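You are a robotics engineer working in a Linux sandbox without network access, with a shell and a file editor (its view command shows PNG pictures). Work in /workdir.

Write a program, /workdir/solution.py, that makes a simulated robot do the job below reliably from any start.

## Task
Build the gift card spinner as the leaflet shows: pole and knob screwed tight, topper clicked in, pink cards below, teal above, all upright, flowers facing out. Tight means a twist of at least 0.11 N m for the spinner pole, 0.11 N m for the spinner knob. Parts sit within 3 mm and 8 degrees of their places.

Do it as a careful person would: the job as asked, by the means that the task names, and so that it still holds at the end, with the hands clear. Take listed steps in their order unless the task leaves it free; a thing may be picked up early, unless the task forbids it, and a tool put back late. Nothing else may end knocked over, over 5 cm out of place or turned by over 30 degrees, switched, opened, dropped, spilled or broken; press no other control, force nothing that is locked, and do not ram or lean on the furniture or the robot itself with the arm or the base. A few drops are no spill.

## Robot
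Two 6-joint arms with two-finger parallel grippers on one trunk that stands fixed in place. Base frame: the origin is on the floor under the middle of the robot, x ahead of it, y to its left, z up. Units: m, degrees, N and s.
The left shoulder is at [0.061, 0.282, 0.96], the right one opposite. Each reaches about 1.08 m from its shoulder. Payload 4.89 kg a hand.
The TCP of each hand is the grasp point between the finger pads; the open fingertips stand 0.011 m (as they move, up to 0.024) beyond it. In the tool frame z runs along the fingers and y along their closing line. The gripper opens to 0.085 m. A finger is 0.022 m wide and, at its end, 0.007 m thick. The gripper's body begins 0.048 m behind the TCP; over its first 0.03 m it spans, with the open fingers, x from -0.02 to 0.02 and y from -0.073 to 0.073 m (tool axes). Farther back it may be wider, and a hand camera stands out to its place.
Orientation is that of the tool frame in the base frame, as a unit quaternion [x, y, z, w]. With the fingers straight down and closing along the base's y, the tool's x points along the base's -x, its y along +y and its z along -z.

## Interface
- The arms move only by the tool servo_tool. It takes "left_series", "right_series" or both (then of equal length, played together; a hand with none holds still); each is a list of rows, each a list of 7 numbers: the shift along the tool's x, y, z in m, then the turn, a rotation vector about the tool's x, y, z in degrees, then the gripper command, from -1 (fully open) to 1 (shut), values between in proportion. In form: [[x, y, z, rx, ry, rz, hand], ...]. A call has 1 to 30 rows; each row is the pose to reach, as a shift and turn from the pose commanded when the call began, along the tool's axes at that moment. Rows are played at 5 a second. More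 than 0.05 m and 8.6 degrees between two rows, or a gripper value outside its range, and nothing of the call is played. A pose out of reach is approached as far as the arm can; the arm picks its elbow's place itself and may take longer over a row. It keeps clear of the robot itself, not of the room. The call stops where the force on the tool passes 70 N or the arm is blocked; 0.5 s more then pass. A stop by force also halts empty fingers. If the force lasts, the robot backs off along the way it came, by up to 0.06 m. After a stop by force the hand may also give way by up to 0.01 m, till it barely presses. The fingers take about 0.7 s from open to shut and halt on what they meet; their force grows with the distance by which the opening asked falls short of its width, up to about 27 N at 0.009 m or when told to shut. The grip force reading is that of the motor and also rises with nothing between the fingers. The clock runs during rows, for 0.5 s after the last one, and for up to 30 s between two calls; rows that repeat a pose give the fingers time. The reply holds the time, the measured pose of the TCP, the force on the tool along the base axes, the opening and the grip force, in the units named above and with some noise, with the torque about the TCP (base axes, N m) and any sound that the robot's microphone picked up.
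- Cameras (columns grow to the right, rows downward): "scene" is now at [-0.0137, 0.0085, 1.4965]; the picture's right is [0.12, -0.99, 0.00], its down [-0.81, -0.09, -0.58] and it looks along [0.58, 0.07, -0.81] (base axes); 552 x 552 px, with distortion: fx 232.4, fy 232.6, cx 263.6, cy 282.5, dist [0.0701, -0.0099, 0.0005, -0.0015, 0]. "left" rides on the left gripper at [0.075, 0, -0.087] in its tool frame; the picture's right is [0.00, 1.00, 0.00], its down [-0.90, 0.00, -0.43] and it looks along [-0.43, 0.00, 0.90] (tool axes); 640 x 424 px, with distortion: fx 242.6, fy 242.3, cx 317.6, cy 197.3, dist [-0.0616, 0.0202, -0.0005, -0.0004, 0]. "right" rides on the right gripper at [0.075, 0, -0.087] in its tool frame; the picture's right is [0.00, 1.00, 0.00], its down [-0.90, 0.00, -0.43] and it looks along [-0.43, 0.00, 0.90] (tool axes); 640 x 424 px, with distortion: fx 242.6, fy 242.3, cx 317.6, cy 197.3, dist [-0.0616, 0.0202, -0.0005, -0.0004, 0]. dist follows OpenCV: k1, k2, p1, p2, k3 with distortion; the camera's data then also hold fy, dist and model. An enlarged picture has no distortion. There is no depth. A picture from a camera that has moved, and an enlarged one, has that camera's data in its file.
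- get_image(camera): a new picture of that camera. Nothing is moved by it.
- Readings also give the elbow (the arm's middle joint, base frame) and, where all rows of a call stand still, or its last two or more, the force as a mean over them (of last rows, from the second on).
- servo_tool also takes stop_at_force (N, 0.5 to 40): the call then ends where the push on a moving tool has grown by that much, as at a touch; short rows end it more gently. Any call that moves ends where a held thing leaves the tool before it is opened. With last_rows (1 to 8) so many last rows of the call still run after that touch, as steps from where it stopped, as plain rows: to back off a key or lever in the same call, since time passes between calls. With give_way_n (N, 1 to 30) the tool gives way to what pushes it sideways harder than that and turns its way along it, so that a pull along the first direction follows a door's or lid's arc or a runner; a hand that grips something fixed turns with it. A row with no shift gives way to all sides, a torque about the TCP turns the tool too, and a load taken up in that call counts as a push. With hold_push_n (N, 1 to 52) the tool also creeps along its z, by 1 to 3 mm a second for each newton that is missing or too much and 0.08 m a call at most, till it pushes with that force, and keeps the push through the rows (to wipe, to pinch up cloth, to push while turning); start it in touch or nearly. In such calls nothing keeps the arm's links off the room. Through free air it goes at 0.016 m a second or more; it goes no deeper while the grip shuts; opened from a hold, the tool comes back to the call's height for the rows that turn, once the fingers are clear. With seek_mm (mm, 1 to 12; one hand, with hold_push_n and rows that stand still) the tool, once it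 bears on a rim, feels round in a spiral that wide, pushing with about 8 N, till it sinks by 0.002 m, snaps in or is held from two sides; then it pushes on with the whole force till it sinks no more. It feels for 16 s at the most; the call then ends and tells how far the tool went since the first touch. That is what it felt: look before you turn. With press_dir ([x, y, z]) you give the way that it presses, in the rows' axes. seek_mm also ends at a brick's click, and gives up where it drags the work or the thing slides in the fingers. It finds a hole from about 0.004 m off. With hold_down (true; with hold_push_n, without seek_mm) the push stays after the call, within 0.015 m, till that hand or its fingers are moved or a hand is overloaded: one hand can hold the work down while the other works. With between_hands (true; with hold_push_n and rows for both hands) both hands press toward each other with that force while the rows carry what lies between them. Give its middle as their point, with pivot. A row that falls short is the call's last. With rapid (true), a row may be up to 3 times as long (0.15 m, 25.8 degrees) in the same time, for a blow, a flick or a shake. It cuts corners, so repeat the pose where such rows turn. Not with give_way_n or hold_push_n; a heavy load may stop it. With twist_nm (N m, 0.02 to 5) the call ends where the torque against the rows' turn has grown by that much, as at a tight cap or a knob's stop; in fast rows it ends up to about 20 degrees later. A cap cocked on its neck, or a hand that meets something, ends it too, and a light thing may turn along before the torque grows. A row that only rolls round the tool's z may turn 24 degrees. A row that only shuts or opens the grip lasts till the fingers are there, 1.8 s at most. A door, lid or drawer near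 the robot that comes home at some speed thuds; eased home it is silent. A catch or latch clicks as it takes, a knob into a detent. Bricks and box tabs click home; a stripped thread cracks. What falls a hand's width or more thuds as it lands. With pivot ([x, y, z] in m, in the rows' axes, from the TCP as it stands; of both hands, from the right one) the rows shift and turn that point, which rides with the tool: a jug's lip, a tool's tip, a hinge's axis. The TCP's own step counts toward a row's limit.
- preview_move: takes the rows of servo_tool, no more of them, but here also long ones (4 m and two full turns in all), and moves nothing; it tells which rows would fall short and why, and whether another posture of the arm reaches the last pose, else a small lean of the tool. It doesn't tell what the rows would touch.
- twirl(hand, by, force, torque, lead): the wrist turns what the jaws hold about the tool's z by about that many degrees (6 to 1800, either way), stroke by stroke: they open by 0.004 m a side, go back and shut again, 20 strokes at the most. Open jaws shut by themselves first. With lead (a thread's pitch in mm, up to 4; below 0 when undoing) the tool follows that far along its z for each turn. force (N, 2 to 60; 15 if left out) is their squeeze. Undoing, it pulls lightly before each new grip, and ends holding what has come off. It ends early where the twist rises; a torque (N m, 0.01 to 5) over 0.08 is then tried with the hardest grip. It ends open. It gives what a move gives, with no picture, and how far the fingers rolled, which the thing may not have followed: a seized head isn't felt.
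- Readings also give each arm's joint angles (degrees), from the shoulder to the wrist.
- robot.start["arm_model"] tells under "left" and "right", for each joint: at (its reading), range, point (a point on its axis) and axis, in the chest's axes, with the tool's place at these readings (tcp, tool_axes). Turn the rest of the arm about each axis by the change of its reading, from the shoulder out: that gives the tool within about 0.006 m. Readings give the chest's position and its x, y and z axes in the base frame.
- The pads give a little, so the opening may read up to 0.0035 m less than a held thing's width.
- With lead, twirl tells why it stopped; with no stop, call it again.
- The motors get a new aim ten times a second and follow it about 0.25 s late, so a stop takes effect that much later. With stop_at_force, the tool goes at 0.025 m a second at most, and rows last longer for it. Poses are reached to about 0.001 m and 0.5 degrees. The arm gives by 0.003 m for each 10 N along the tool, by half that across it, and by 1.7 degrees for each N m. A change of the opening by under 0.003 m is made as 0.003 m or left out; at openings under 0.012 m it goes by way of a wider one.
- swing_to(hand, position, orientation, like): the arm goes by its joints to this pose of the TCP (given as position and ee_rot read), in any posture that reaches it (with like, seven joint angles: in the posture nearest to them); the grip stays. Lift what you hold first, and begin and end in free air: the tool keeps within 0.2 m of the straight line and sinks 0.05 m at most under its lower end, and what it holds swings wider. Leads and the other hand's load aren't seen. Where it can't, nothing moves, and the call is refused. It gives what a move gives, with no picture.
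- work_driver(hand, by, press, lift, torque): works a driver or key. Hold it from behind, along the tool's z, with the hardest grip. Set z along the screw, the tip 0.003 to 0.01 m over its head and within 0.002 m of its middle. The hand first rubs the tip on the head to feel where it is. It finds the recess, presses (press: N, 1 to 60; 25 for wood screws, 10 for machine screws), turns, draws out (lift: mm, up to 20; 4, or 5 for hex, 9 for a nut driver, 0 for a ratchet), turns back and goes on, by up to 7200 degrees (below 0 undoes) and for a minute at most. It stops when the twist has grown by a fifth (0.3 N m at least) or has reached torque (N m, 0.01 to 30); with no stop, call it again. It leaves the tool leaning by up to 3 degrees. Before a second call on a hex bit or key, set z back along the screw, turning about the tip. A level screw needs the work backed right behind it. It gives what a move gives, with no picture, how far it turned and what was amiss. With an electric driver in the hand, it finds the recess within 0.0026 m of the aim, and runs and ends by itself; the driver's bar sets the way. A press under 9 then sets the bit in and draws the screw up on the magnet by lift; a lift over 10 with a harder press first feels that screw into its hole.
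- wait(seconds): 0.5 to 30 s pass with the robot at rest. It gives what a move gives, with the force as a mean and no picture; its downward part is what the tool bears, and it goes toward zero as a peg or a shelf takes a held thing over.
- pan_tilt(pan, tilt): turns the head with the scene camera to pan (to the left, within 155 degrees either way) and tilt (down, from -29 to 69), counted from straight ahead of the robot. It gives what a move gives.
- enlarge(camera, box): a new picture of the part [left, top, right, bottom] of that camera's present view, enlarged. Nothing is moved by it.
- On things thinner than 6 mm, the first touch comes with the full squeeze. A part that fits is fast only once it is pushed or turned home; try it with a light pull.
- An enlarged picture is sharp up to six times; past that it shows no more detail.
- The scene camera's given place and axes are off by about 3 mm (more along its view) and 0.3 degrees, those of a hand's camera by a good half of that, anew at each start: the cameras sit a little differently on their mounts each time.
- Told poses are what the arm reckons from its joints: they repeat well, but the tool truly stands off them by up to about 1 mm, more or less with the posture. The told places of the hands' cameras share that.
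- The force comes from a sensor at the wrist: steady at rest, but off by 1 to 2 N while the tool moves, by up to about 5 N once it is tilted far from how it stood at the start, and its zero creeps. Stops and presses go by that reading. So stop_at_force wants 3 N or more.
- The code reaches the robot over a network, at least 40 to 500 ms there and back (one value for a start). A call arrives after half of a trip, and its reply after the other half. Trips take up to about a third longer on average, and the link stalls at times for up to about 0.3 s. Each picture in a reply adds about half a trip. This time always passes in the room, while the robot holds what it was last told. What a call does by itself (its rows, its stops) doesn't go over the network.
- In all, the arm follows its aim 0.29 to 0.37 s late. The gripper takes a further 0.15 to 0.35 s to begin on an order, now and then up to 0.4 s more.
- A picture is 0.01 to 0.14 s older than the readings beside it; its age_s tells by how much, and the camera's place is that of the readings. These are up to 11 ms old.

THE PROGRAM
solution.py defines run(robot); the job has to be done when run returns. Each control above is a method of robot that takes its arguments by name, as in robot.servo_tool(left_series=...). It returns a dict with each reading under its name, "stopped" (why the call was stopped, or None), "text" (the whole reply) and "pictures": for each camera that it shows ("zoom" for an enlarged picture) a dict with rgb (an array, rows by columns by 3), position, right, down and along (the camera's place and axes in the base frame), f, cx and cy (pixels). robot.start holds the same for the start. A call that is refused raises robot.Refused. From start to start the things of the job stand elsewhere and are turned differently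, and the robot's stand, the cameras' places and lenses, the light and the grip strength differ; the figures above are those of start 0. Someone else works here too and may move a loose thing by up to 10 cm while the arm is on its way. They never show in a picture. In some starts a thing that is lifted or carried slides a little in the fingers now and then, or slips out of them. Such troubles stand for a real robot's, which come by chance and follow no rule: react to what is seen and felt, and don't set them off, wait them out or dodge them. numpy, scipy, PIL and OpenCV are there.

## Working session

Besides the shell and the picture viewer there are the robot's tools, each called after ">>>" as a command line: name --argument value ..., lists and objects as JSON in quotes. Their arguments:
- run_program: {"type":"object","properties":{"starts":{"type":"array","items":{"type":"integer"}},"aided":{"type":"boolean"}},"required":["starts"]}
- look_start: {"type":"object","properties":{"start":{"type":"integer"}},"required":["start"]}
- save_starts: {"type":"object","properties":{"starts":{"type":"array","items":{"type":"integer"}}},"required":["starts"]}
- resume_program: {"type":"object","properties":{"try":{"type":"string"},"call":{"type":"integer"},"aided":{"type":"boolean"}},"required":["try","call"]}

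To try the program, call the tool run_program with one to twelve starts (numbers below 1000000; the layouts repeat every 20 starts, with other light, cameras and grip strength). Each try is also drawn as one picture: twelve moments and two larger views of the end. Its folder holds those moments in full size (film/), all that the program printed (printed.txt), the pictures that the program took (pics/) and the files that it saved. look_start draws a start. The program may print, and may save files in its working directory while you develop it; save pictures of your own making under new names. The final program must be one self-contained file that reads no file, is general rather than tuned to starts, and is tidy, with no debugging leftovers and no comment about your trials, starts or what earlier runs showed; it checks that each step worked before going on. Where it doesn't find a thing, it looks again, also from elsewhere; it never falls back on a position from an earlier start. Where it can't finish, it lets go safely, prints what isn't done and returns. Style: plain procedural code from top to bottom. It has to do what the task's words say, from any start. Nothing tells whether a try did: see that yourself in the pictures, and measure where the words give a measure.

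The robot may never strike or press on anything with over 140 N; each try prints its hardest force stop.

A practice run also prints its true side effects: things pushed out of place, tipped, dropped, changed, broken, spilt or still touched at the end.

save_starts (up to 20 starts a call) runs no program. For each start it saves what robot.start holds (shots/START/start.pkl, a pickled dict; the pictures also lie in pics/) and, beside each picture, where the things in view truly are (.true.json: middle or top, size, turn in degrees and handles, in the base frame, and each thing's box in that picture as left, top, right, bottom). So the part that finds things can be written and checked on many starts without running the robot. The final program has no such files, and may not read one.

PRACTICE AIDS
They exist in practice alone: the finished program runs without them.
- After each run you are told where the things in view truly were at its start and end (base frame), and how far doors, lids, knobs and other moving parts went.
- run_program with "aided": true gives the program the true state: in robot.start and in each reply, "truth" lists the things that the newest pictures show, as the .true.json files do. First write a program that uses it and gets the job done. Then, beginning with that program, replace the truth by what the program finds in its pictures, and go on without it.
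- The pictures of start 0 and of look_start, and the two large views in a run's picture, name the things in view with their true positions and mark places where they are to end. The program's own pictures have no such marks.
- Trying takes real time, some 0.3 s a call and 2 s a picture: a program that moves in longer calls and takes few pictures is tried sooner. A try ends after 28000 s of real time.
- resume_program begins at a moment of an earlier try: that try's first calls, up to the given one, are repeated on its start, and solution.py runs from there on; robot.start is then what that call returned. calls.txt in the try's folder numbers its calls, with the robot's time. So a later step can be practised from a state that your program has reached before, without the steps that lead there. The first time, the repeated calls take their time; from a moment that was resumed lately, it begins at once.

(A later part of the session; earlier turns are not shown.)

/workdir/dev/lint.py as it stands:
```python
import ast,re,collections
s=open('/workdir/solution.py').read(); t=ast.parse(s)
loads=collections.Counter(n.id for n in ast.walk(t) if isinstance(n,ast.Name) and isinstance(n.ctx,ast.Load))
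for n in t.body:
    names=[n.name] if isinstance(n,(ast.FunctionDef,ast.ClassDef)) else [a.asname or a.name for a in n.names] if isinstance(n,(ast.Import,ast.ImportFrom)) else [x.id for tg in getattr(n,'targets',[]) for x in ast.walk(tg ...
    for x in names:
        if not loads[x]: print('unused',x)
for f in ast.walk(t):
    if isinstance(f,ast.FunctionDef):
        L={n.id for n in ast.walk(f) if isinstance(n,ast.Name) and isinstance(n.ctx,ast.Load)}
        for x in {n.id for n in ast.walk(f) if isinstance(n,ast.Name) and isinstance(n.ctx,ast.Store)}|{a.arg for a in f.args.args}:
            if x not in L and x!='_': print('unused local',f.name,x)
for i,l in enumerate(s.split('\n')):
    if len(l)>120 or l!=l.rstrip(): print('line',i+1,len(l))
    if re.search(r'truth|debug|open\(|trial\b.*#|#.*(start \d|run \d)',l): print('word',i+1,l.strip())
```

>>> run_program --starts '[210,211,212,213,214,215,216,217,218,219]'

```text
start 210: the program ran to its end; ended at 1292 s after 447 calls; force stops 0; side effects: none; picture: runs/029_start210/film.png
truly, at the start (base frame, m): spinner foot middle [0.892, 0.086, 0.777], turned 86.0 degrees; bearing ring middle [0.997, 0.324, 0.746], turned -159.0 degrees; card carousel middle [0.718, 0.089, 0.757], turned 75.0 degrees; gift card pack middle [0.74, 0.303, 0.786], turned -101.0 degrees; gift card pack middle [0.831, 0.286, 0.786], turned -101.0 degrees; gift card pack middle [0.713, -0.391, 0.786], turned -112.0 degrees; gift card pack middle [0.755, -0.409, 0.786], turned -112.0 degrees; card carousel middle [0.768, -0.102, 0.757], turned 54.0 degrees; gift card pack middle [0.786, 0.295, 0.786], turned -101.0 degrees; gift card pack middle [0.876, 0.278, 0.786], turned -101.0 degrees; gift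 card pack middle [0.67, -0.374, 0.786], turned -112.0 degrees; gift card pack middle [0.798, -0.426, 0.786], turned -112.0 degrees; spinner pole middle [0.896, -0.088, 0.803], turned -111.0 degrees; spinner knob middle [0.671, 0.239, 0.754], turned -49.0 degrees; price topper middle [0.949, -0.169, 0.746], turned -159.0 degrees; slotted card holder middle [0.734, -0.4, 0.752], turned -112.0 degrees
truly, at the end (base frame, m): spinner foot middle [0.711, 0.041, 0.777], turned 86.0 degrees; bearing ring middle [0.711, 0.042, 0.762], turned -158.0 degrees; card carousel middle [0.711, 0.042, 0.785], turned 120.0 degrees; gift card pack middle [0.756, 0.068, 0.81], turned 120.0 degrees; gift card pack middle [0.685, 0.087, 0.81], turned -150.0 degrees; gift card pack middle [0.666, 0.016, 0.81], turned -60.0 degrees; gift card pack middle [0.737, -0.003, 0.81], turned 29.0 degrees; card carousel middle [0.711, 0.042, 0.9], turned 31.0 degrees; gift card pack middle [0.756, 0.069, 0.925], turned 121.0 degrees; gift card pack middle [0.684, 0.087, 0.925], turned -149.0 degrees; gift card pack middle [0.666, 0.016, 0.925], turned -59.0 degrees; gift card pack middle [0.738, -0.003, 0.925], turned 31.0 degrees; spinner pole middle [0.711, 0.041, 0.867], turned -107.0 degrees; spinner knob middle [0.711, 0.041, 0.936], turned -144.0 degrees; price topper middle [0.711, 0.041, 0.968], turned 118.0 degrees
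The spinner is built.

start 211: the program ran to its end; ended at 1151 s after 408 calls; force stops 0; side effects: none; picture: runs/029_start211/film.png
truly, at the start (base frame, m): spinner foot middle [0.782, 0.077, 0.777], turned -89.0 degrees; bearing ring middle [0.92, 0.379, 0.746], turned -31.0 degrees; card carousel middle [0.712, 0.241, 0.757], turned -94.0 degrees; gift card pack middle [0.637, 0.382, 0.786], turned -65.0 degrees; gift card pack middle [0.72, 0.421, 0.786], turned -65.0 degrees; gift card pack middle [0.855, -0.292, 0.786], turned -115.0 degrees; gift card pack middle [0.897, -0.311, 0.786], turned -115.0 degrees; card carousel middle [0.776, -0.113, 0.757], turned 177.0 degrees; gift card pack middle [0.679, 0.402, 0.786], turned -65.0 degrees; gift card pack middle [0.762, 0.44, 0.786], turned -65.0 degrees; gift card pack middle [0.813, -0.273, 0.786], turned -115.0 degrees; gift card pack middle [0.939, -0.33, 0.786], turned -115.0 degrees; spinner pole middle [0.917, 0.026, 0.803], turned -67.0 degrees; spinner knob middle [0.97, 0.47, 0.754], turned -131.0 degrees; price topper middle [0.855, 0.213, 0.746], turned -159.0 degrees; slotted card holder middle [0.7, 0.411, 0.752], turned -65.0 degrees
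truly, at the end (base frame, m): spinner foot middle [0.719, 0.034, 0.777], turned -90.0 degrees; bearing ring middle [0.72, 0.033, 0.762], turned -59.0 degrees; card carousel middle [0.72, 0.034, 0.785], turned -150.0 degrees; gift card pack middle [0.765, 0.059, 0.81], turned 120.0 degrees; gift card pack middle [0.694, 0.078, 0.81], turned -150.0 degrees; gift card pack middle [0.746, -0.011, 0.81], turned 30.0 degrees; gift card pack middle [0.676, 0.007, 0.81], turned -60.0 degrees; card carousel middle [0.719, 0.034, 0.9], turned -153.0 degrees; gift card pack middle [0.765, 0.058, 0.925], turned 117.0 degrees; gift card pack middle [0.696, 0.08, 0.925], turned -153.0 degrees; gift card pack middle [0.673, 0.011, 0.925], turned -63.0 degrees; gift card pack middle [0.742, -0.013, 0.925], turned 27.0 degrees; spinner pole middle [0.719, 0.034, 0.866], turned -66.0 degrees; spinner knob middle [0.719, 0.034, 0.936], turned 140.0 degrees; price topper middle [0.719, 0.034, 0.968], turned 26.0 degrees; slotted card holder middle [0.7, 0.411, 0.752], turned -65.0 degrees
The spinner is built.

start 212: the program ran to its end; ended at 1154 s after 401 calls; force stops 0; side effects: none; picture: runs/029_start212/film.png
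truly, at the start (base frame, m): spinner foot middle [0.69, -0.046, 0.777], turned 86.0 degrees; bearing ring middle [0.845, -0.012, 0.746], turned 36.0 degrees; card carousel middle [0.653, 0.13, 0.757], turned 172.0 degrees; gift card pack middle [0.784, 0.289, 0.786], turned -124.0 degrees; gift card pack middle [0.86, 0.237, 0.786], turned -124.0 degrees; gift card pack middle [0.682, -0.457, 0.786], turned -66.0 degrees; gift card pack middle [0.724, -0.438, 0.786], turned -66.0 degrees; card carousel middle [0.727, -0.276, 0.757], turned -82.0 degrees; gift card pack middle [0.822, 0.263, 0.786], turned -124.0 degrees; gift card pack middle [0.898, 0.211, 0.786], turned -124.0 degrees; gift card pack middle [0.64, -0.476, 0.786], turned -66.0 degrees; gift card pack middle [0.766, -0.419, 0.786], turned -66.0 degrees; spinner pole middle [0.941, -0.157, 0.803], turned -106.0 degrees; spinner knob middle [0.927, 0.033, 0.754], turned -128.0 degrees; price topper middle [0.868, -0.097, 0.746], turned 24.0 degrees; slotted card holder middle [0.703, -0.447, 0.752], turned -66.0 degrees
truly, at the end (base frame, m): spinner foot middle [0.69, -0.046, 0.777], turned 86.0 degrees; bearing ring middle [0.69, -0.046, 0.762], turned 6.0 degrees; card carousel middle [0.69, -0.046, 0.9], turned 121.0 degrees; gift card pack middle [0.733, -0.018, 0.81], turned 120.0 degrees; gift card pack middle [0.717, -0.09, 0.81], turned 30.0 degrees; gift card pack middle [0.663, -0.001, 0.81], turned -149.0 degrees; gift card pack middle [0.645, -0.071, 0.81], turned -60.0 degrees; card carousel middle [0.69, -0.045, 0.785], turned -60.0 degrees; gift card pack middle [0.734, -0.018, 0.925], turned 120.0 degrees; gift card pack middle [0.716, -0.09, 0.925], turned 30.0 degrees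; gift card pack middle [0.663, 0.0, 0.925], turned -149.0 degrees; gift card pack middle [0.645, -0.071, 0.925], turned -60.0 degrees; spinner pole middle [0.69, -0.046, 0.866], turned -106.0 degrees; spinner knob middle [0.69, -0.046, 0.936], turned -139.0 degrees; price topper middle [0.69, -0.046, 0.968], turned 120.0 degrees; slotted card holder middle [0.703, -0.447, 0.752], turned -66.0 degrees
The spinner is built.

start 213: the program ran to its end; ended at 1379 s after 453 calls; force stops 0; side effects: none; picture: runs/029_start213/film.png
truly, at the start (base frame, m): spinner foot middle [0.802, 0.099, 0.777], turned 172.0 degrees; bearing ring middle [0.626, 0.079, 0.746], turned -81.0 degrees; card carousel middle [0.566, 0.193, 0.757], turned 159.0 degrees; gift card pack middle [0.674, 0.365, 0.786], turned -61.0 degrees; gift card pack middle [0.755, 0.409, 0.786], turned -61.0 degrees; gift card pack middle [0.673, -0.259, 0.786], turned -91.0 degrees; gift card pack middle [0.719, -0.259, 0.786], turned -91.0 degrees; card carousel middle [0.669, -0.113, 0.757], turned -25.0 degrees; gift card pack middle [0.714, 0.387, 0.786], turned -61.0 degrees; gift card pack middle [0.795, 0.432, 0.786], turned -61.0 degrees; gift card pack middle [0.627, -0.258, 0.786], turned -91.0 degrees; gift card pack middle [0.765, -0.26, 0.786], turned -91.0 degrees; spinner pole middle [0.883, -0.026, 0.803], turned -68.0 degrees; spinner knob middle [0.873, 0.409, 0.754], turned 161.0 degrees; price topper middle [0.678, -0.39, 0.746], turned 62.0 degrees; slotted card holder middle [0.735, 0.398, 0.752], turned -61.0 degrees
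truly, at the end (base frame, m): spinner foot middle [0.741, 0.023, 0.777], turned 133.0 degrees; bearing ring middle [0.741, 0.023, 0.762], turned -89.0 degrees; card carousel middle [0.741, 0.023, 0.785], turned 175.0 degrees; gift card pack middle [0.745, 0.074, 0.81], turned 175.0 degrees; gift card pack middle [0.689, 0.027, 0.81], turned -95.0 degrees; gift card pack middle [0.792, 0.018, 0.81], turned 85.0 degrees; gift card pack middle [0.736, -0.028, 0.81], turned -5.0 degrees; card carousel middle [0.741, 0.023, 0.9], turned -6.0 degrees; gift card pack middle [0.745, 0.075, 0.925], turned 174.0 degrees; gift card pack middle [0.689, 0.028, 0.925], turned -96.0 degrees; gift card pack middle [0.735, -0.028, 0.925], turned -6.0 degrees; gift card pack middle [0.792, 0.017, 0.925], turned 84.0 degrees; spinner pole middle [0.741, 0.023, 0.866], turned -103.0 degrees; spinner knob middle [0.741, 0.023, 0.936], turned 156.0 degrees; price topper middle [0.741, 0.023, 0.968], turned 80.0 degrees
Setback: the spinner is not where it was
The spinner is built.

start 214: the program ran to its end; ended at 1615 s after 533 calls; force stops 0; side effects: none; picture: runs/029_start214/film.png
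truly, at the start (base frame, m): spinner foot middle [0.69, -0.03, 0.777], turned -90.0 degrees; bearing ring middle [0.865, 0.051, 0.746], turned 156.0 degrees; card carousel middle [0.54, -0.008, 0.757], turned -1.0 degrees; gift card pack middle [0.536, 0.301, 0.786], turned -66.0 degrees; gift card pack middle [0.621, 0.338, 0.786], turned -66.0 degrees; gift card pack middle [0.586, -0.376, 0.786], turned -52.0 degrees; gift card pack middle [0.622, -0.347, 0.786], turned -52.0 degrees; card carousel middle [0.601, -0.196, 0.757], turned 174.0 degrees; gift card pack middle [0.578, 0.32, 0.786], turned -66.0 degrees; gift card pack middle [0.663, 0.357, 0.786], turned -66.0 degrees; gift card pack middle [0.55, -0.404, 0.786], turned -52.0 degrees; gift card pack middle [0.658, -0.319, 0.786], turned -52.0 degrees; spinner pole middle [0.764, -0.188, 0.803], turned -72.0 degrees; spinner knob middle [0.742, 0.136, 0.754], turned 176.0 degrees; price topper middle [0.826, -0.102, 0.746], turned 36.0 degrees; slotted card holder middle [0.6, 0.329, 0.752], turned -66.0 degrees
truly, at the end (base frame, m): spinner foot middle [0.69, -0.03, 0.777], turned -94.0 degrees; bearing ring middle [0.69, -0.03, 0.762], turned 128.0 degrees; card carousel middle [0.69, -0.03, 0.9], turned 27.0 degrees; gift card pack middle [0.736, -0.005, 0.81], turned 117.0 degrees; gift card pack middle [0.667, 0.016, 0.81], turned -153.0 degrees; gift card pack middle [0.715, -0.075, 0.81], turned 27.0 degrees; gift card pack middle [0.645, -0.054, 0.81], turned -63.0 degrees; card carousel middle [0.69, -0.03, 0.785], turned -153.0 degrees; gift card pack middle [0.736, -0.006, 0.925], turned 117.0 degrees; gift card pack middle [0.666, 0.017, 0.925], turned -153.0 degrees; gift card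 pack middle [0.714, -0.076, 0.925], turned 26.0 degrees; gift card pack middle [0.643, -0.055, 0.925], turned -63.0 degrees; spinner pole middle [0.69, -0.03, 0.866], turned -46.0 degrees; spinner knob middle [0.69, -0.03, 0.936], turned 150.0 degrees; price topper middle [0.69, -0.03, 0.968], turned 116.0 degrees; slotted card holder middle [0.604, -0.362, 0.752], turned -52.0 degrees
Setback: the ring is not where it was
Setback: the knob does not go in
Setback: the knob meets something over the table
The spinner is built.

start 215: the program ran to its end; ended at 1197 s after 443 calls; force stops 0; side effects: none; picture: runs/029_start215/film.png
truly, at the start (base frame, m): spinner foot middle [0.758, -0.07, 0.777], turned 86.0 degrees; bearing ring middle [0.553, -0.033, 0.746], turned -138.0 degrees; card carousel middle [0.674, 0.117, 0.757], turned -90.0 degrees; gift card pack middle [0.656, 0.244, 0.786], turned -72.0 degrees; gift card pack middle [0.743, 0.272, 0.786], turned -72.0 degrees; gift card pack middle [0.699, -0.444, 0.786], turned -93.0 degrees; gift card pack middle [0.745, -0.447, 0.786], turned -93.0 degrees; card carousel middle [0.575, -0.195, 0.757], turned -57.0 degrees; gift card pack middle [0.699, 0.258, 0.786], turned -72.0 degrees; gift card pack middle [0.787, 0.286, 0.786], turned -72.0 degrees; gift card pack middle [0.653, -0.442, 0.786], turned -93.0 degrees; gift card pack middle [0.791, -0.449, 0.786], turned -93.0 degrees; spinner pole middle [0.797, -0.237, 0.803], turned -83.0 degrees; spinner knob middle [0.635, -0.026, 0.754], turned 139.0 degrees; price topper middle [0.646, -0.323, 0.746], turned -87.0 degrees; sign block middle [0.78, -0.305, 0.751], turned -90.0 degrees
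truly, at the end (base frame, m): spinner foot middle [0.719, -0.03, 0.777], turned 83.0 degrees; bearing ring middle [0.72, -0.03, 0.762], turned -140.0 degrees; card carousel middle [0.72, -0.03, 0.9], turned -71.0 degrees; gift card pack middle [0.766, -0.008, 0.81], turned 115.0 degrees; gift card pack middle [0.698, 0.017, 0.81], turned -154.0 degrees; gift card pack middle [0.673, -0.052, 0.81], turned -65.0 degrees; gift card pack middle [0.742, -0.077, 0.81], turned 25.0 degrees; card carousel middle [0.72, -0.03, 0.785], turned -65.0 degrees; gift card pack middle [0.768, -0.013, 0.925], turned 109.0 degrees; gift card pack middle [0.704, 0.019, 0.925], turned -161.0 degrees; gift card pack middle [0.671, -0.048, 0.925], turned -71.0 degrees; gift card pack middle [0.737, -0.079, 0.925], turned 19.0 degrees; spinner pole middle [0.719, -0.03, 0.866], turned -55.0 degrees; spinner knob middle [0.719, -0.03, 0.936], turned -142.0 degrees; price topper middle [0.719, -0.03, 0.968], turned 18.0 degrees
Setback: the left hand was stopped: stopped in row 6 (left hand): the held thing left the tool; the commanded pose is now the measured one
The spinner is built.

start 216: the program ran to its end; ended at 1285 s after 394 calls; force stops 0; side effects: none; picture: runs/029_start216/film.png
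truly, at the start (base frame, m): spinner foot middle [0.77, 0.001, 0.777], turned -18.0 degrees; bearing ring middle [0.611, -0.076, 0.746], turned 7.0 degrees; card carousel middle [0.566, 0.065, 0.757], turned 24.0 degrees; gift card pack middle [0.547, 0.338, 0.786], turned -103.0 degrees; gift card pack middle [0.636, 0.318, 0.786], turned -103.0 degrees; gift card pack middle [0.674, -0.362, 0.786], turned -93.0 degrees; gift card pack middle [0.719, -0.364, 0.786], turned -93.0 degrees; card carousel middle [0.569, -0.196, 0.757], turned -51.0 degrees; gift card pack middle [0.592, 0.328, 0.786], turned -103.0 degrees; gift card pack middle [0.681, 0.308, 0.786], turned -103.0 degrees; gift card pack middle [0.628, -0.359, 0.786], turned -93.0 degrees; gift card pack middle [0.765, -0.367, 0.786], turned -93.0 degrees; spinner pole middle [0.697, -0.183, 0.803], turned -115.0 degrees; spinner knob middle [0.902, 0.161, 0.754], turned 96.0 degrees; price topper middle [0.546, -0.445, 0.746], turned -159.0 degrees; slotted card holder middle [0.614, 0.323, 0.752], turned -103.0 degrees
truly, at the end (base frame, m): spinner foot middle [0.737, -0.002, 0.777], turned -23.0 degrees; bearing ring middle [0.737, -0.001, 0.762], turned -30.0 degrees; card carousel middle [0.737, -0.001, 0.9], turned 26.0 degrees; gift card pack middle [0.783, 0.021, 0.81], turned 115.0 degrees; gift card pack middle [0.715, 0.046, 0.81], turned -155.0 degrees; gift card pack middle [0.758, -0.049, 0.81], turned 25.0 degrees; gift card pack middle [0.69, -0.023, 0.81], turned -65.0 degrees; card carousel middle [0.737, -0.001, 0.785], turned -65.0 degrees; gift card pack middle [0.783, 0.022, 0.925], turned 116.0 degrees; gift card pack middle [0.715, 0.046, 0.925], turned -155.0 degrees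; gift card pack middle [0.69, -0.023, 0.925], turned -65.0 degrees; gift card pack middle [0.759, -0.049, 0.925], turned 25.0 degrees; spinner pole middle [0.737, -0.002, 0.866], turned -88.0 degrees; spinner knob middle [0.737, -0.002, 0.936], turned 108.0 degrees; price topper middle [0.737, -0.002, 0.968], turned 117.0 degrees; slotted card holder middle [0.614, 0.323, 0.752], turned -103.0 degrees
The spinner is built.

start 217: the program ran to its end; ended at 1447 s after 470 calls; force stops 0; side effects: none; picture: runs/029_start217/film.png
truly, at the start (base frame, m): spinner foot middle [0.767, 0.015, 0.777], turned -15.0 degrees; bearing ring middle [0.746, -0.153, 0.746], turned -138.0 degrees; card carousel middle [0.571, 0.178, 0.757], turned 4.0 degrees; gift card pack middle [0.687, 0.334, 0.786], turned -85.0 degrees; gift card pack middle [0.778, 0.342, 0.786], turned -85.0 degrees; gift card pack middle [0.603, -0.359, 0.786], turned -89.0 degrees; gift card pack middle [0.649, -0.358, 0.786], turned -89.0 degrees; card carousel middle [0.591, -0.105, 0.757], turned -176.0 degrees; gift card pack middle [0.733, 0.338, 0.786], turned -85.0 degrees; gift card pack middle [0.824, 0.346, 0.786], turned -85.0 degrees; gift card pack middle [0.557, -0.36, 0.786], turned -89.0 degrees; gift card pack middle [0.695, -0.358, 0.786], turned -89.0 degrees; spinner pole middle [0.65, -0.239, 0.803], turned -53.0 degrees; spinner knob middle [0.59, 0.348, 0.754], turned 68.0 degrees; price topper middle [0.565, -0.455, 0.746], turned -90.0 degrees; slotted card holder middle [0.626, -0.359, 0.752], turned -89.0 degrees
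truly, at the end (base frame, m): spinner foot middle [0.738, -0.003, 0.777], turned -17.0 degrees; bearing ring middle [0.738, -0.002, 0.762], turned -110.0 degrees; card carousel middle [0.738, -0.003, 0.9], turned -66.0 degrees; gift card pack middle [0.784, 0.022, 0.81], turned 118.0 degrees; gift card pack middle [0.714, 0.044, 0.81], turned -152.0 degrees; gift card pack middle [0.763, -0.048, 0.81], turned 28.0 degrees; gift card pack middle [0.692, -0.026, 0.81], turned -62.0 degrees; card carousel middle [0.738, -0.002, 0.785], turned -152.0 degrees; gift card pack middle [0.786, 0.018, 0.925], turned 114.0 degrees; gift card pack middle [0.718, 0.046, 0.925], turned -156.0 degrees; gift card pack middle [0.76, -0.049, 0.925], turned 24.0 degrees; gift card pack middle [0.692, -0.025, 0.925], turned -66.0 degrees; spinner pole middle [0.738, -0.003, 0.866], turned -24.0 degrees; spinner knob middle [0.738, -0.003, 0.936], turned -122.0 degrees; price topper middle [0.738, -0.003, 0.968], turned 113.0 degrees; slotted card holder middle [0.626, -0.359, 0.752], turned -89.0 degrees
Setback: the right hand was stopped: stopped in row 4 (right hand): the held thing left the tool; the commanded pose is now the measured one
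Setback: the carousel is not where it was
The spinner is built.

start 218: the program ran to its end; ended at 1152 s after 399 calls; force stops 0; side effects: none; picture: runs/029_start218/film.png
truly, at the start (base frame, m): spinner foot middle [0.834, 0.08, 0.777], turned -8.0 degrees; bearing ring middle [0.907, -0.079, 0.746], turned 81.0 degrees; card carousel middle [0.656, 0.005, 0.757], turned 99.0 degrees; gift card pack middle [0.558, 0.354, 0.786], turned -89.0 degrees; gift card pack middle [0.65, 0.356, 0.786], turned -89.0 degrees; gift card pack middle [0.771, -0.314, 0.786], turned -105.0 degrees; gift card pack middle [0.815, -0.326, 0.786], turned -105.0 degrees; card carousel middle [0.684, -0.16, 0.757], turned 177.0 degrees; gift card pack middle [0.604, 0.355, 0.786], turned -89.0 degrees; gift card pack middle [0.696, 0.356, 0.786], turned -89.0 degrees; gift card pack middle [0.726, -0.303, 0.786], turned -105.0 degrees; gift card pack middle [0.86, -0.338, 0.786], turned -105.0 degrees; spinner pole middle [0.8, -0.111, 0.803], turned -67.0 degrees; spinner knob middle [0.906, 0.251, 0.754], turned 144.0 degrees; price topper middle [0.602, -0.308, 0.746], turned 164.0 degrees; slotted card holder middle [0.627, 0.355, 0.752], turned -89.0 degrees
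truly, at the end (base frame, m): spinner foot middle [0.611, 0.151, 0.777], turned -28.0 degrees; bearing ring middle [0.611, 0.152, 0.762], turned 122.0 degrees; card carousel middle [0.611, 0.152, 0.785], turned 100.0 degrees; gift card pack middle [0.662, 0.161, 0.81], turned 100.0 degrees; gift card pack middle [0.601, 0.203, 0.81], turned -169.0 degrees; gift card pack middle [0.56, 0.144, 0.81], turned -80.0 degrees; gift card pack middle [0.62, 0.101, 0.81], turned 10.0 degrees; card carousel middle [0.611, 0.152, 0.9], turned -174.0 degrees; gift card pack middle [0.662, 0.158, 0.925], turned 96.0 degrees; gift card pack middle [0.605, 0.204, 0.925], turned -174.0 degrees; gift card pack middle [0.559, 0.147, 0.925], turned -84.0 degrees; gift card pack middle [0.616, 0.1, 0.925], turned 6.0 degrees; spinner pole middle [0.611, 0.151, 0.866], turned -56.0 degrees; spinner knob middle [0.611, 0.151, 0.936], turned -107.0 degrees; price topper middle [0.611, 0.151, 0.968], turned 92.0 degrees; slotted card holder middle [0.627, 0.355, 0.752], turned -89.0 degrees
The spinner is built.

start 219: the program ran to its end; ended at 1167 s after 409 calls; force stops 0; side effects: none; picture: runs/029_start219/film.png
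truly, at the start (base frame, m): spinner foot middle [0.74, 0.07, 0.777], turned -90.0 degrees; bearing ring middle [0.79, 0.264, 0.746], turned 151.0 degrees; card carousel middle [0.636, 0.27, 0.757], turned 100.0 degrees; gift card pack middle [0.601, 0.404, 0.786], turned -73.0 degrees; gift card pack middle [0.688, 0.431, 0.786], turned -73.0 degrees; gift card pack middle [0.636, -0.269, 0.786], turned -97.0 degrees; gift card pack middle [0.682, -0.274, 0.786], turned -97.0 degrees; card carousel middle [0.63, -0.107, 0.757], turned 156.0 degrees; gift card pack middle [0.645, 0.418, 0.786], turned -73.0 degrees; gift card pack middle [0.732, 0.445, 0.786], turned -73.0 degrees; gift card pack middle [0.59, -0.264, 0.786], turned -97.0 degrees; gift card pack middle [0.727, -0.28, 0.786], turned -97.0 degrees; spinner pole middle [0.85, 0.022, 0.803], turned -105.0 degrees; spinner knob middle [0.875, 0.176, 0.754], turned 1.0 degrees; price topper middle [0.606, 0.03, 0.746], turned 101.0 degrees; slotted card holder middle [0.659, -0.272, 0.752], turned -97.0 degrees
truly, at the end (base frame, m): spinner foot middle [0.71, 0.042, 0.777], turned -91.0 degrees; bearing ring middle [0.71, 0.042, 0.762], turned 120.0 degrees; card carousel middle [0.71, 0.042, 0.785], turned 30.0 degrees; gift card pack middle [0.754, 0.068, 0.81], turned 120.0 degrees; gift card pack middle [0.684, 0.088, 0.81], turned -151.0 degrees; gift card pack middle [0.665, 0.016, 0.81], turned -60.0 degrees; gift card pack middle [0.735, -0.003, 0.81], turned 30.0 degrees; card carousel middle [0.709, 0.042, 0.9], turned 117.0 degrees; gift card pack middle [0.756, 0.066, 0.925], turned 117.0 degrees; gift card pack middle [0.686, 0.089, 0.925], turned -153.0 degrees; gift card pack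 middle [0.664, 0.018, 0.925], turned -63.0 degrees; gift card pack middle [0.733, -0.004, 0.925], turned 26.0 degrees; spinner pole middle [0.71, 0.042, 0.866], turned -104.0 degrees; spinner knob middle [0.71, 0.042, 0.936], turned 29.0 degrees; price topper middle [0.71, 0.042, 0.968], turned 26.0 degrees; slotted card holder middle [0.667, 0.424, 0.752], turned -73.0 degrees
The spinner is built.
```

```bash
cd /workdir && python3 - <<'E'
import glob, cv2, numpy as np
tiles=[]
for s in range(210,220):
    fs=sorted(glob.glob(f'runs/029_start{s}/pics/*zoom*.png'))
    a=cv2.imread(fs[-2]); h,w=a.shape[:2]; k=300/max(h,w); a=cv2.resize(a,None,fx=k,fy=k,interpolation=cv2.INTER_AREA)
    t=np.zeros((210,300,3),np.uint8); t[:min(210,a.shape[0]),:a.shape[1]]=a[:210,:300]
    cv2.putText(t,str(s),(4,20),0,.7,(0,255,255),2); tiles.append(t)
cv2.imwrite('m.png',np.vstack([np.hstack(tiles[:5]),np.hstack(tiles[5:])]))
for s in (214,215,217):
    fs=sorted(glob.glob(f'runs/029_start{s}/pics/*zoom*.png'))
    ts=[]
    for f in fs:
        a=cv2.imread(f); h,w=a.shape[:2]; k=min(112/w,78/h); a=cv2.resize(a,None,fx=k,fy=k,interpolation=cv2.INTER_AREA)
        t=np.zeros((78,112,3),np.uint8); t[:a.shape[0],:a.shape[1]]=a[:78,:112]
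        cv2.putText(t,f.split('/')[-1][:3],(1,10),0,.35,(0,255,255),1); ts.append(t)
    ts+= [ts[0]*0]*(-len(ts)%14)
    cv2.imwrite(f'm{s}.png',np.vstack([np.hstack(ts[i:i+14]) for i in range(0,len(ts),14)])); print(s,len(fs))
E
```

```text
214 158
215 135
217 141
```

View /workdir/m.png

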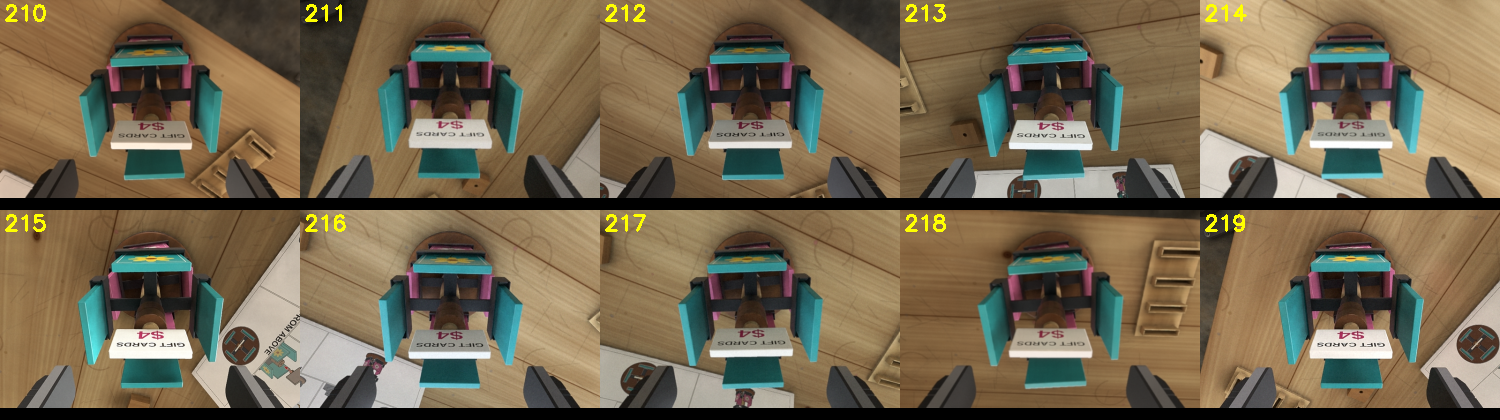

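View /workdir/m215.png

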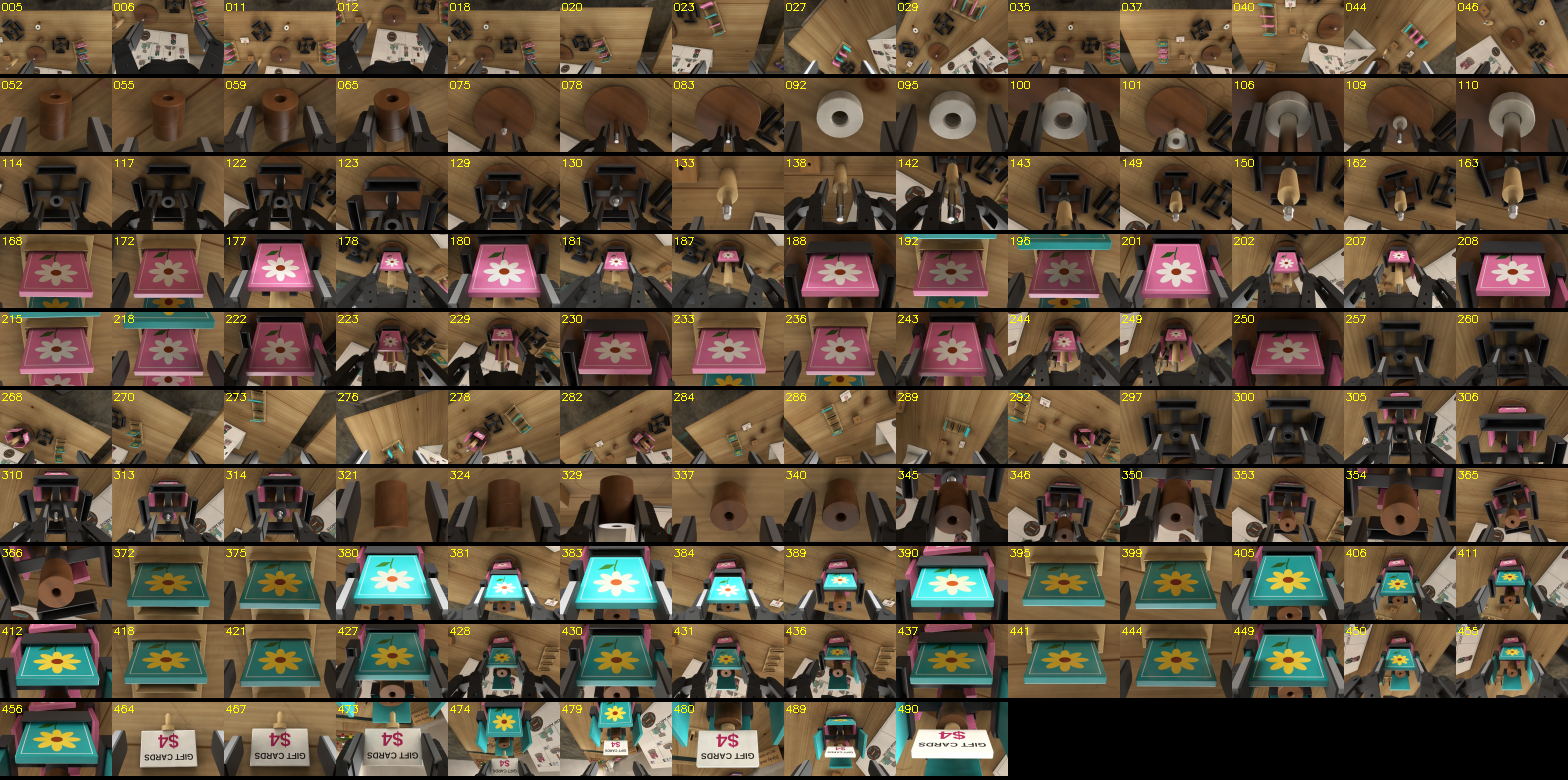

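View /workdir/m217.png

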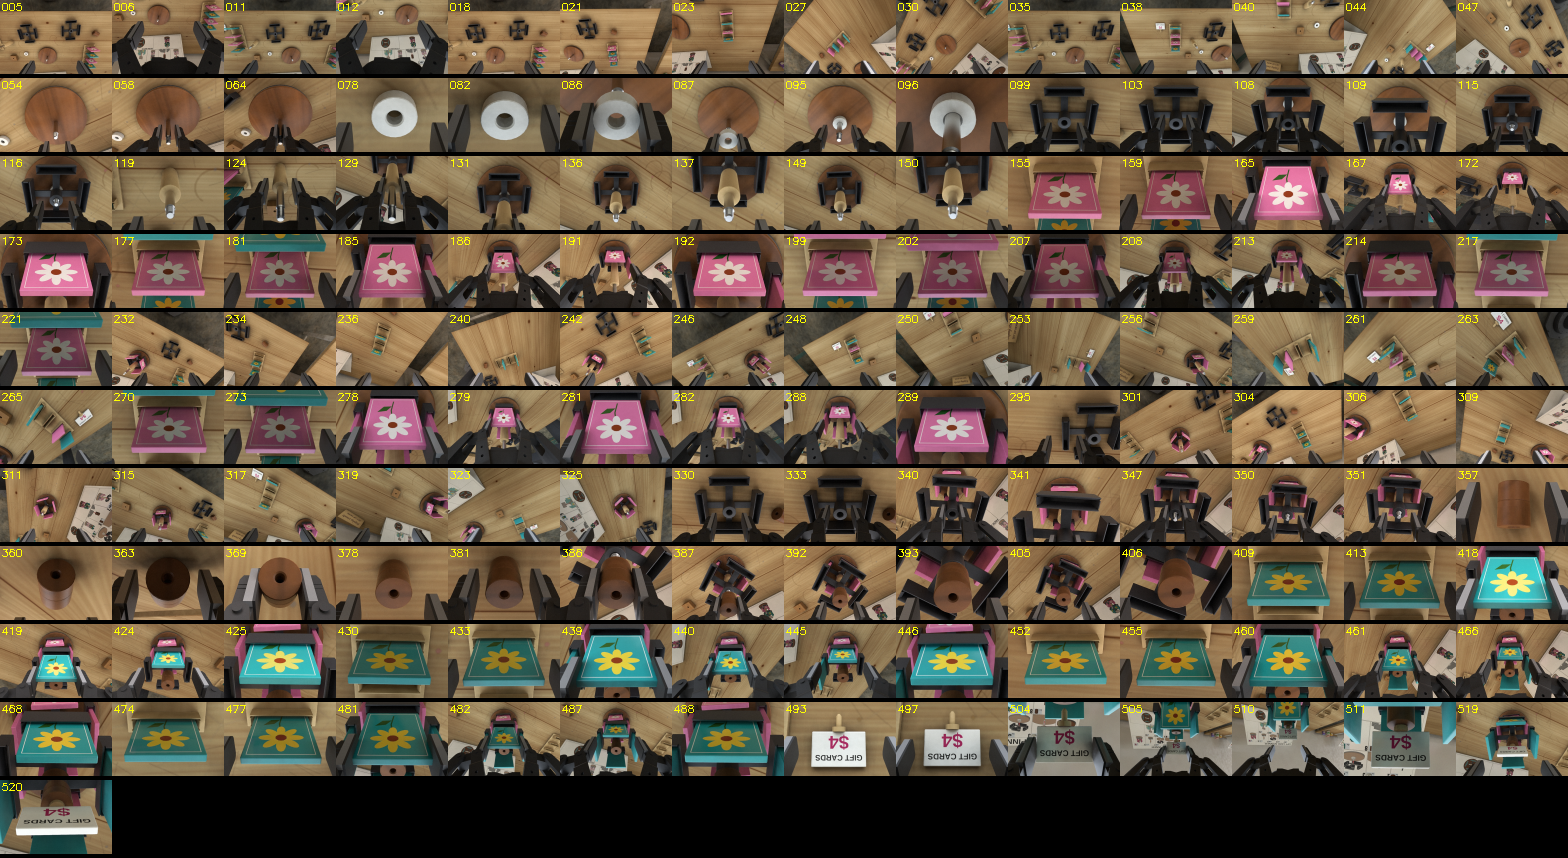

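View /workdir/m214.png

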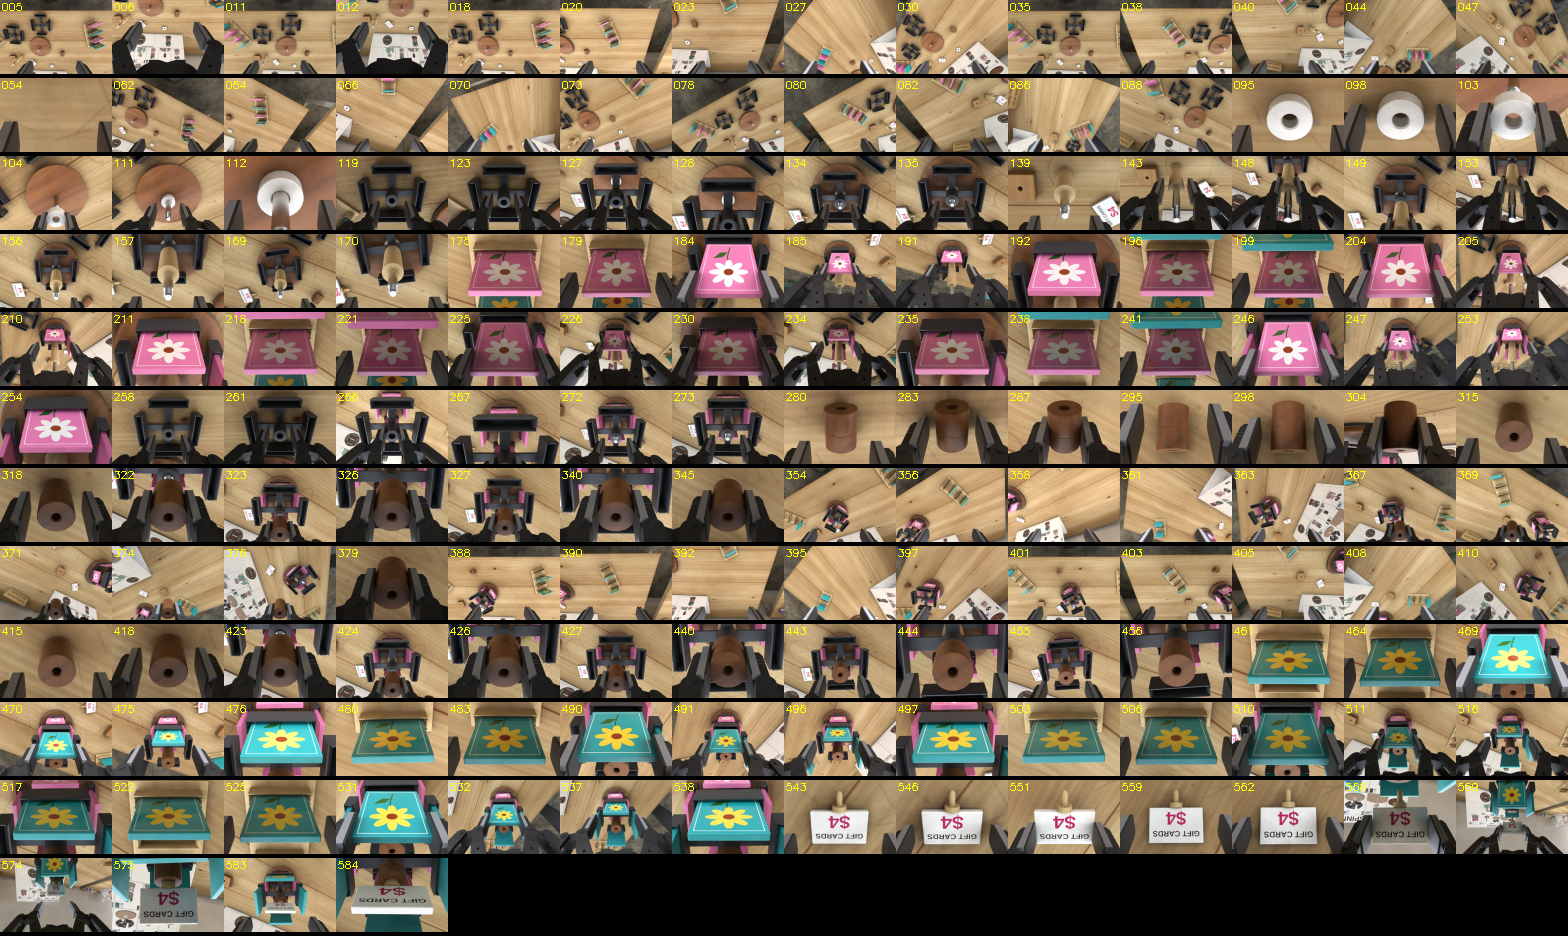

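```bash
cd /workdir && cmp solution.py runs/029_start219/solution.py && cmp solution.py runs/026_start200/solution.py && echo "solution.py is the file of all 20 tries" && python3 dev/lint.py && grep -c "" solution.py && grep -h Setback runs/026_*/printed.txt runs/029_*/printed.txt | cut -c1-90 | sort | uniq -c && tail -22 solution.py
```

```text
solution.py is the file of all 20 tries
unused run
1856
      2 Setback: the carousel is not where it was
      1 Setback: the knob does not go in
      1 Setback: the knob is not where it was
      1 Setback: the knob meets something over the table
      1 Setback: the left hand was stopped: stopped in row 6 (left hand): the held thing left the 
      1 Setback: the right hand was stopped: stopped in row 4 (right hand): the held thing left th
      1 Setback: the ring is not where it was
      2 Setback: the spinner is not where it was
      1 Setback: the topper does not go in
        idle = 0 if len(spinner_parts()) > count else idle + 1


def leave_off():
    """Sets down what the hands still hold, takes them clear, and tells what is not done."""
    for _ in range(3):
        for thing in things_that_are("held"):
            thing["askew"] = True
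            if not attempt(move_aside, thing):
                attempt(back_off)
    for hand in HANDS:
        attempt(travel, hand, parking(hand))
    left = ORDER[max(len(spinner_parts()) - 1, 0):]
    print("Not done: " + ", ".join(left) if left else "The spinner is built.")


def run(robot):
    begin(robot)
    for hand in HANDS:
        attempt(calibrate, hand)
    build()
    leave_off()
```

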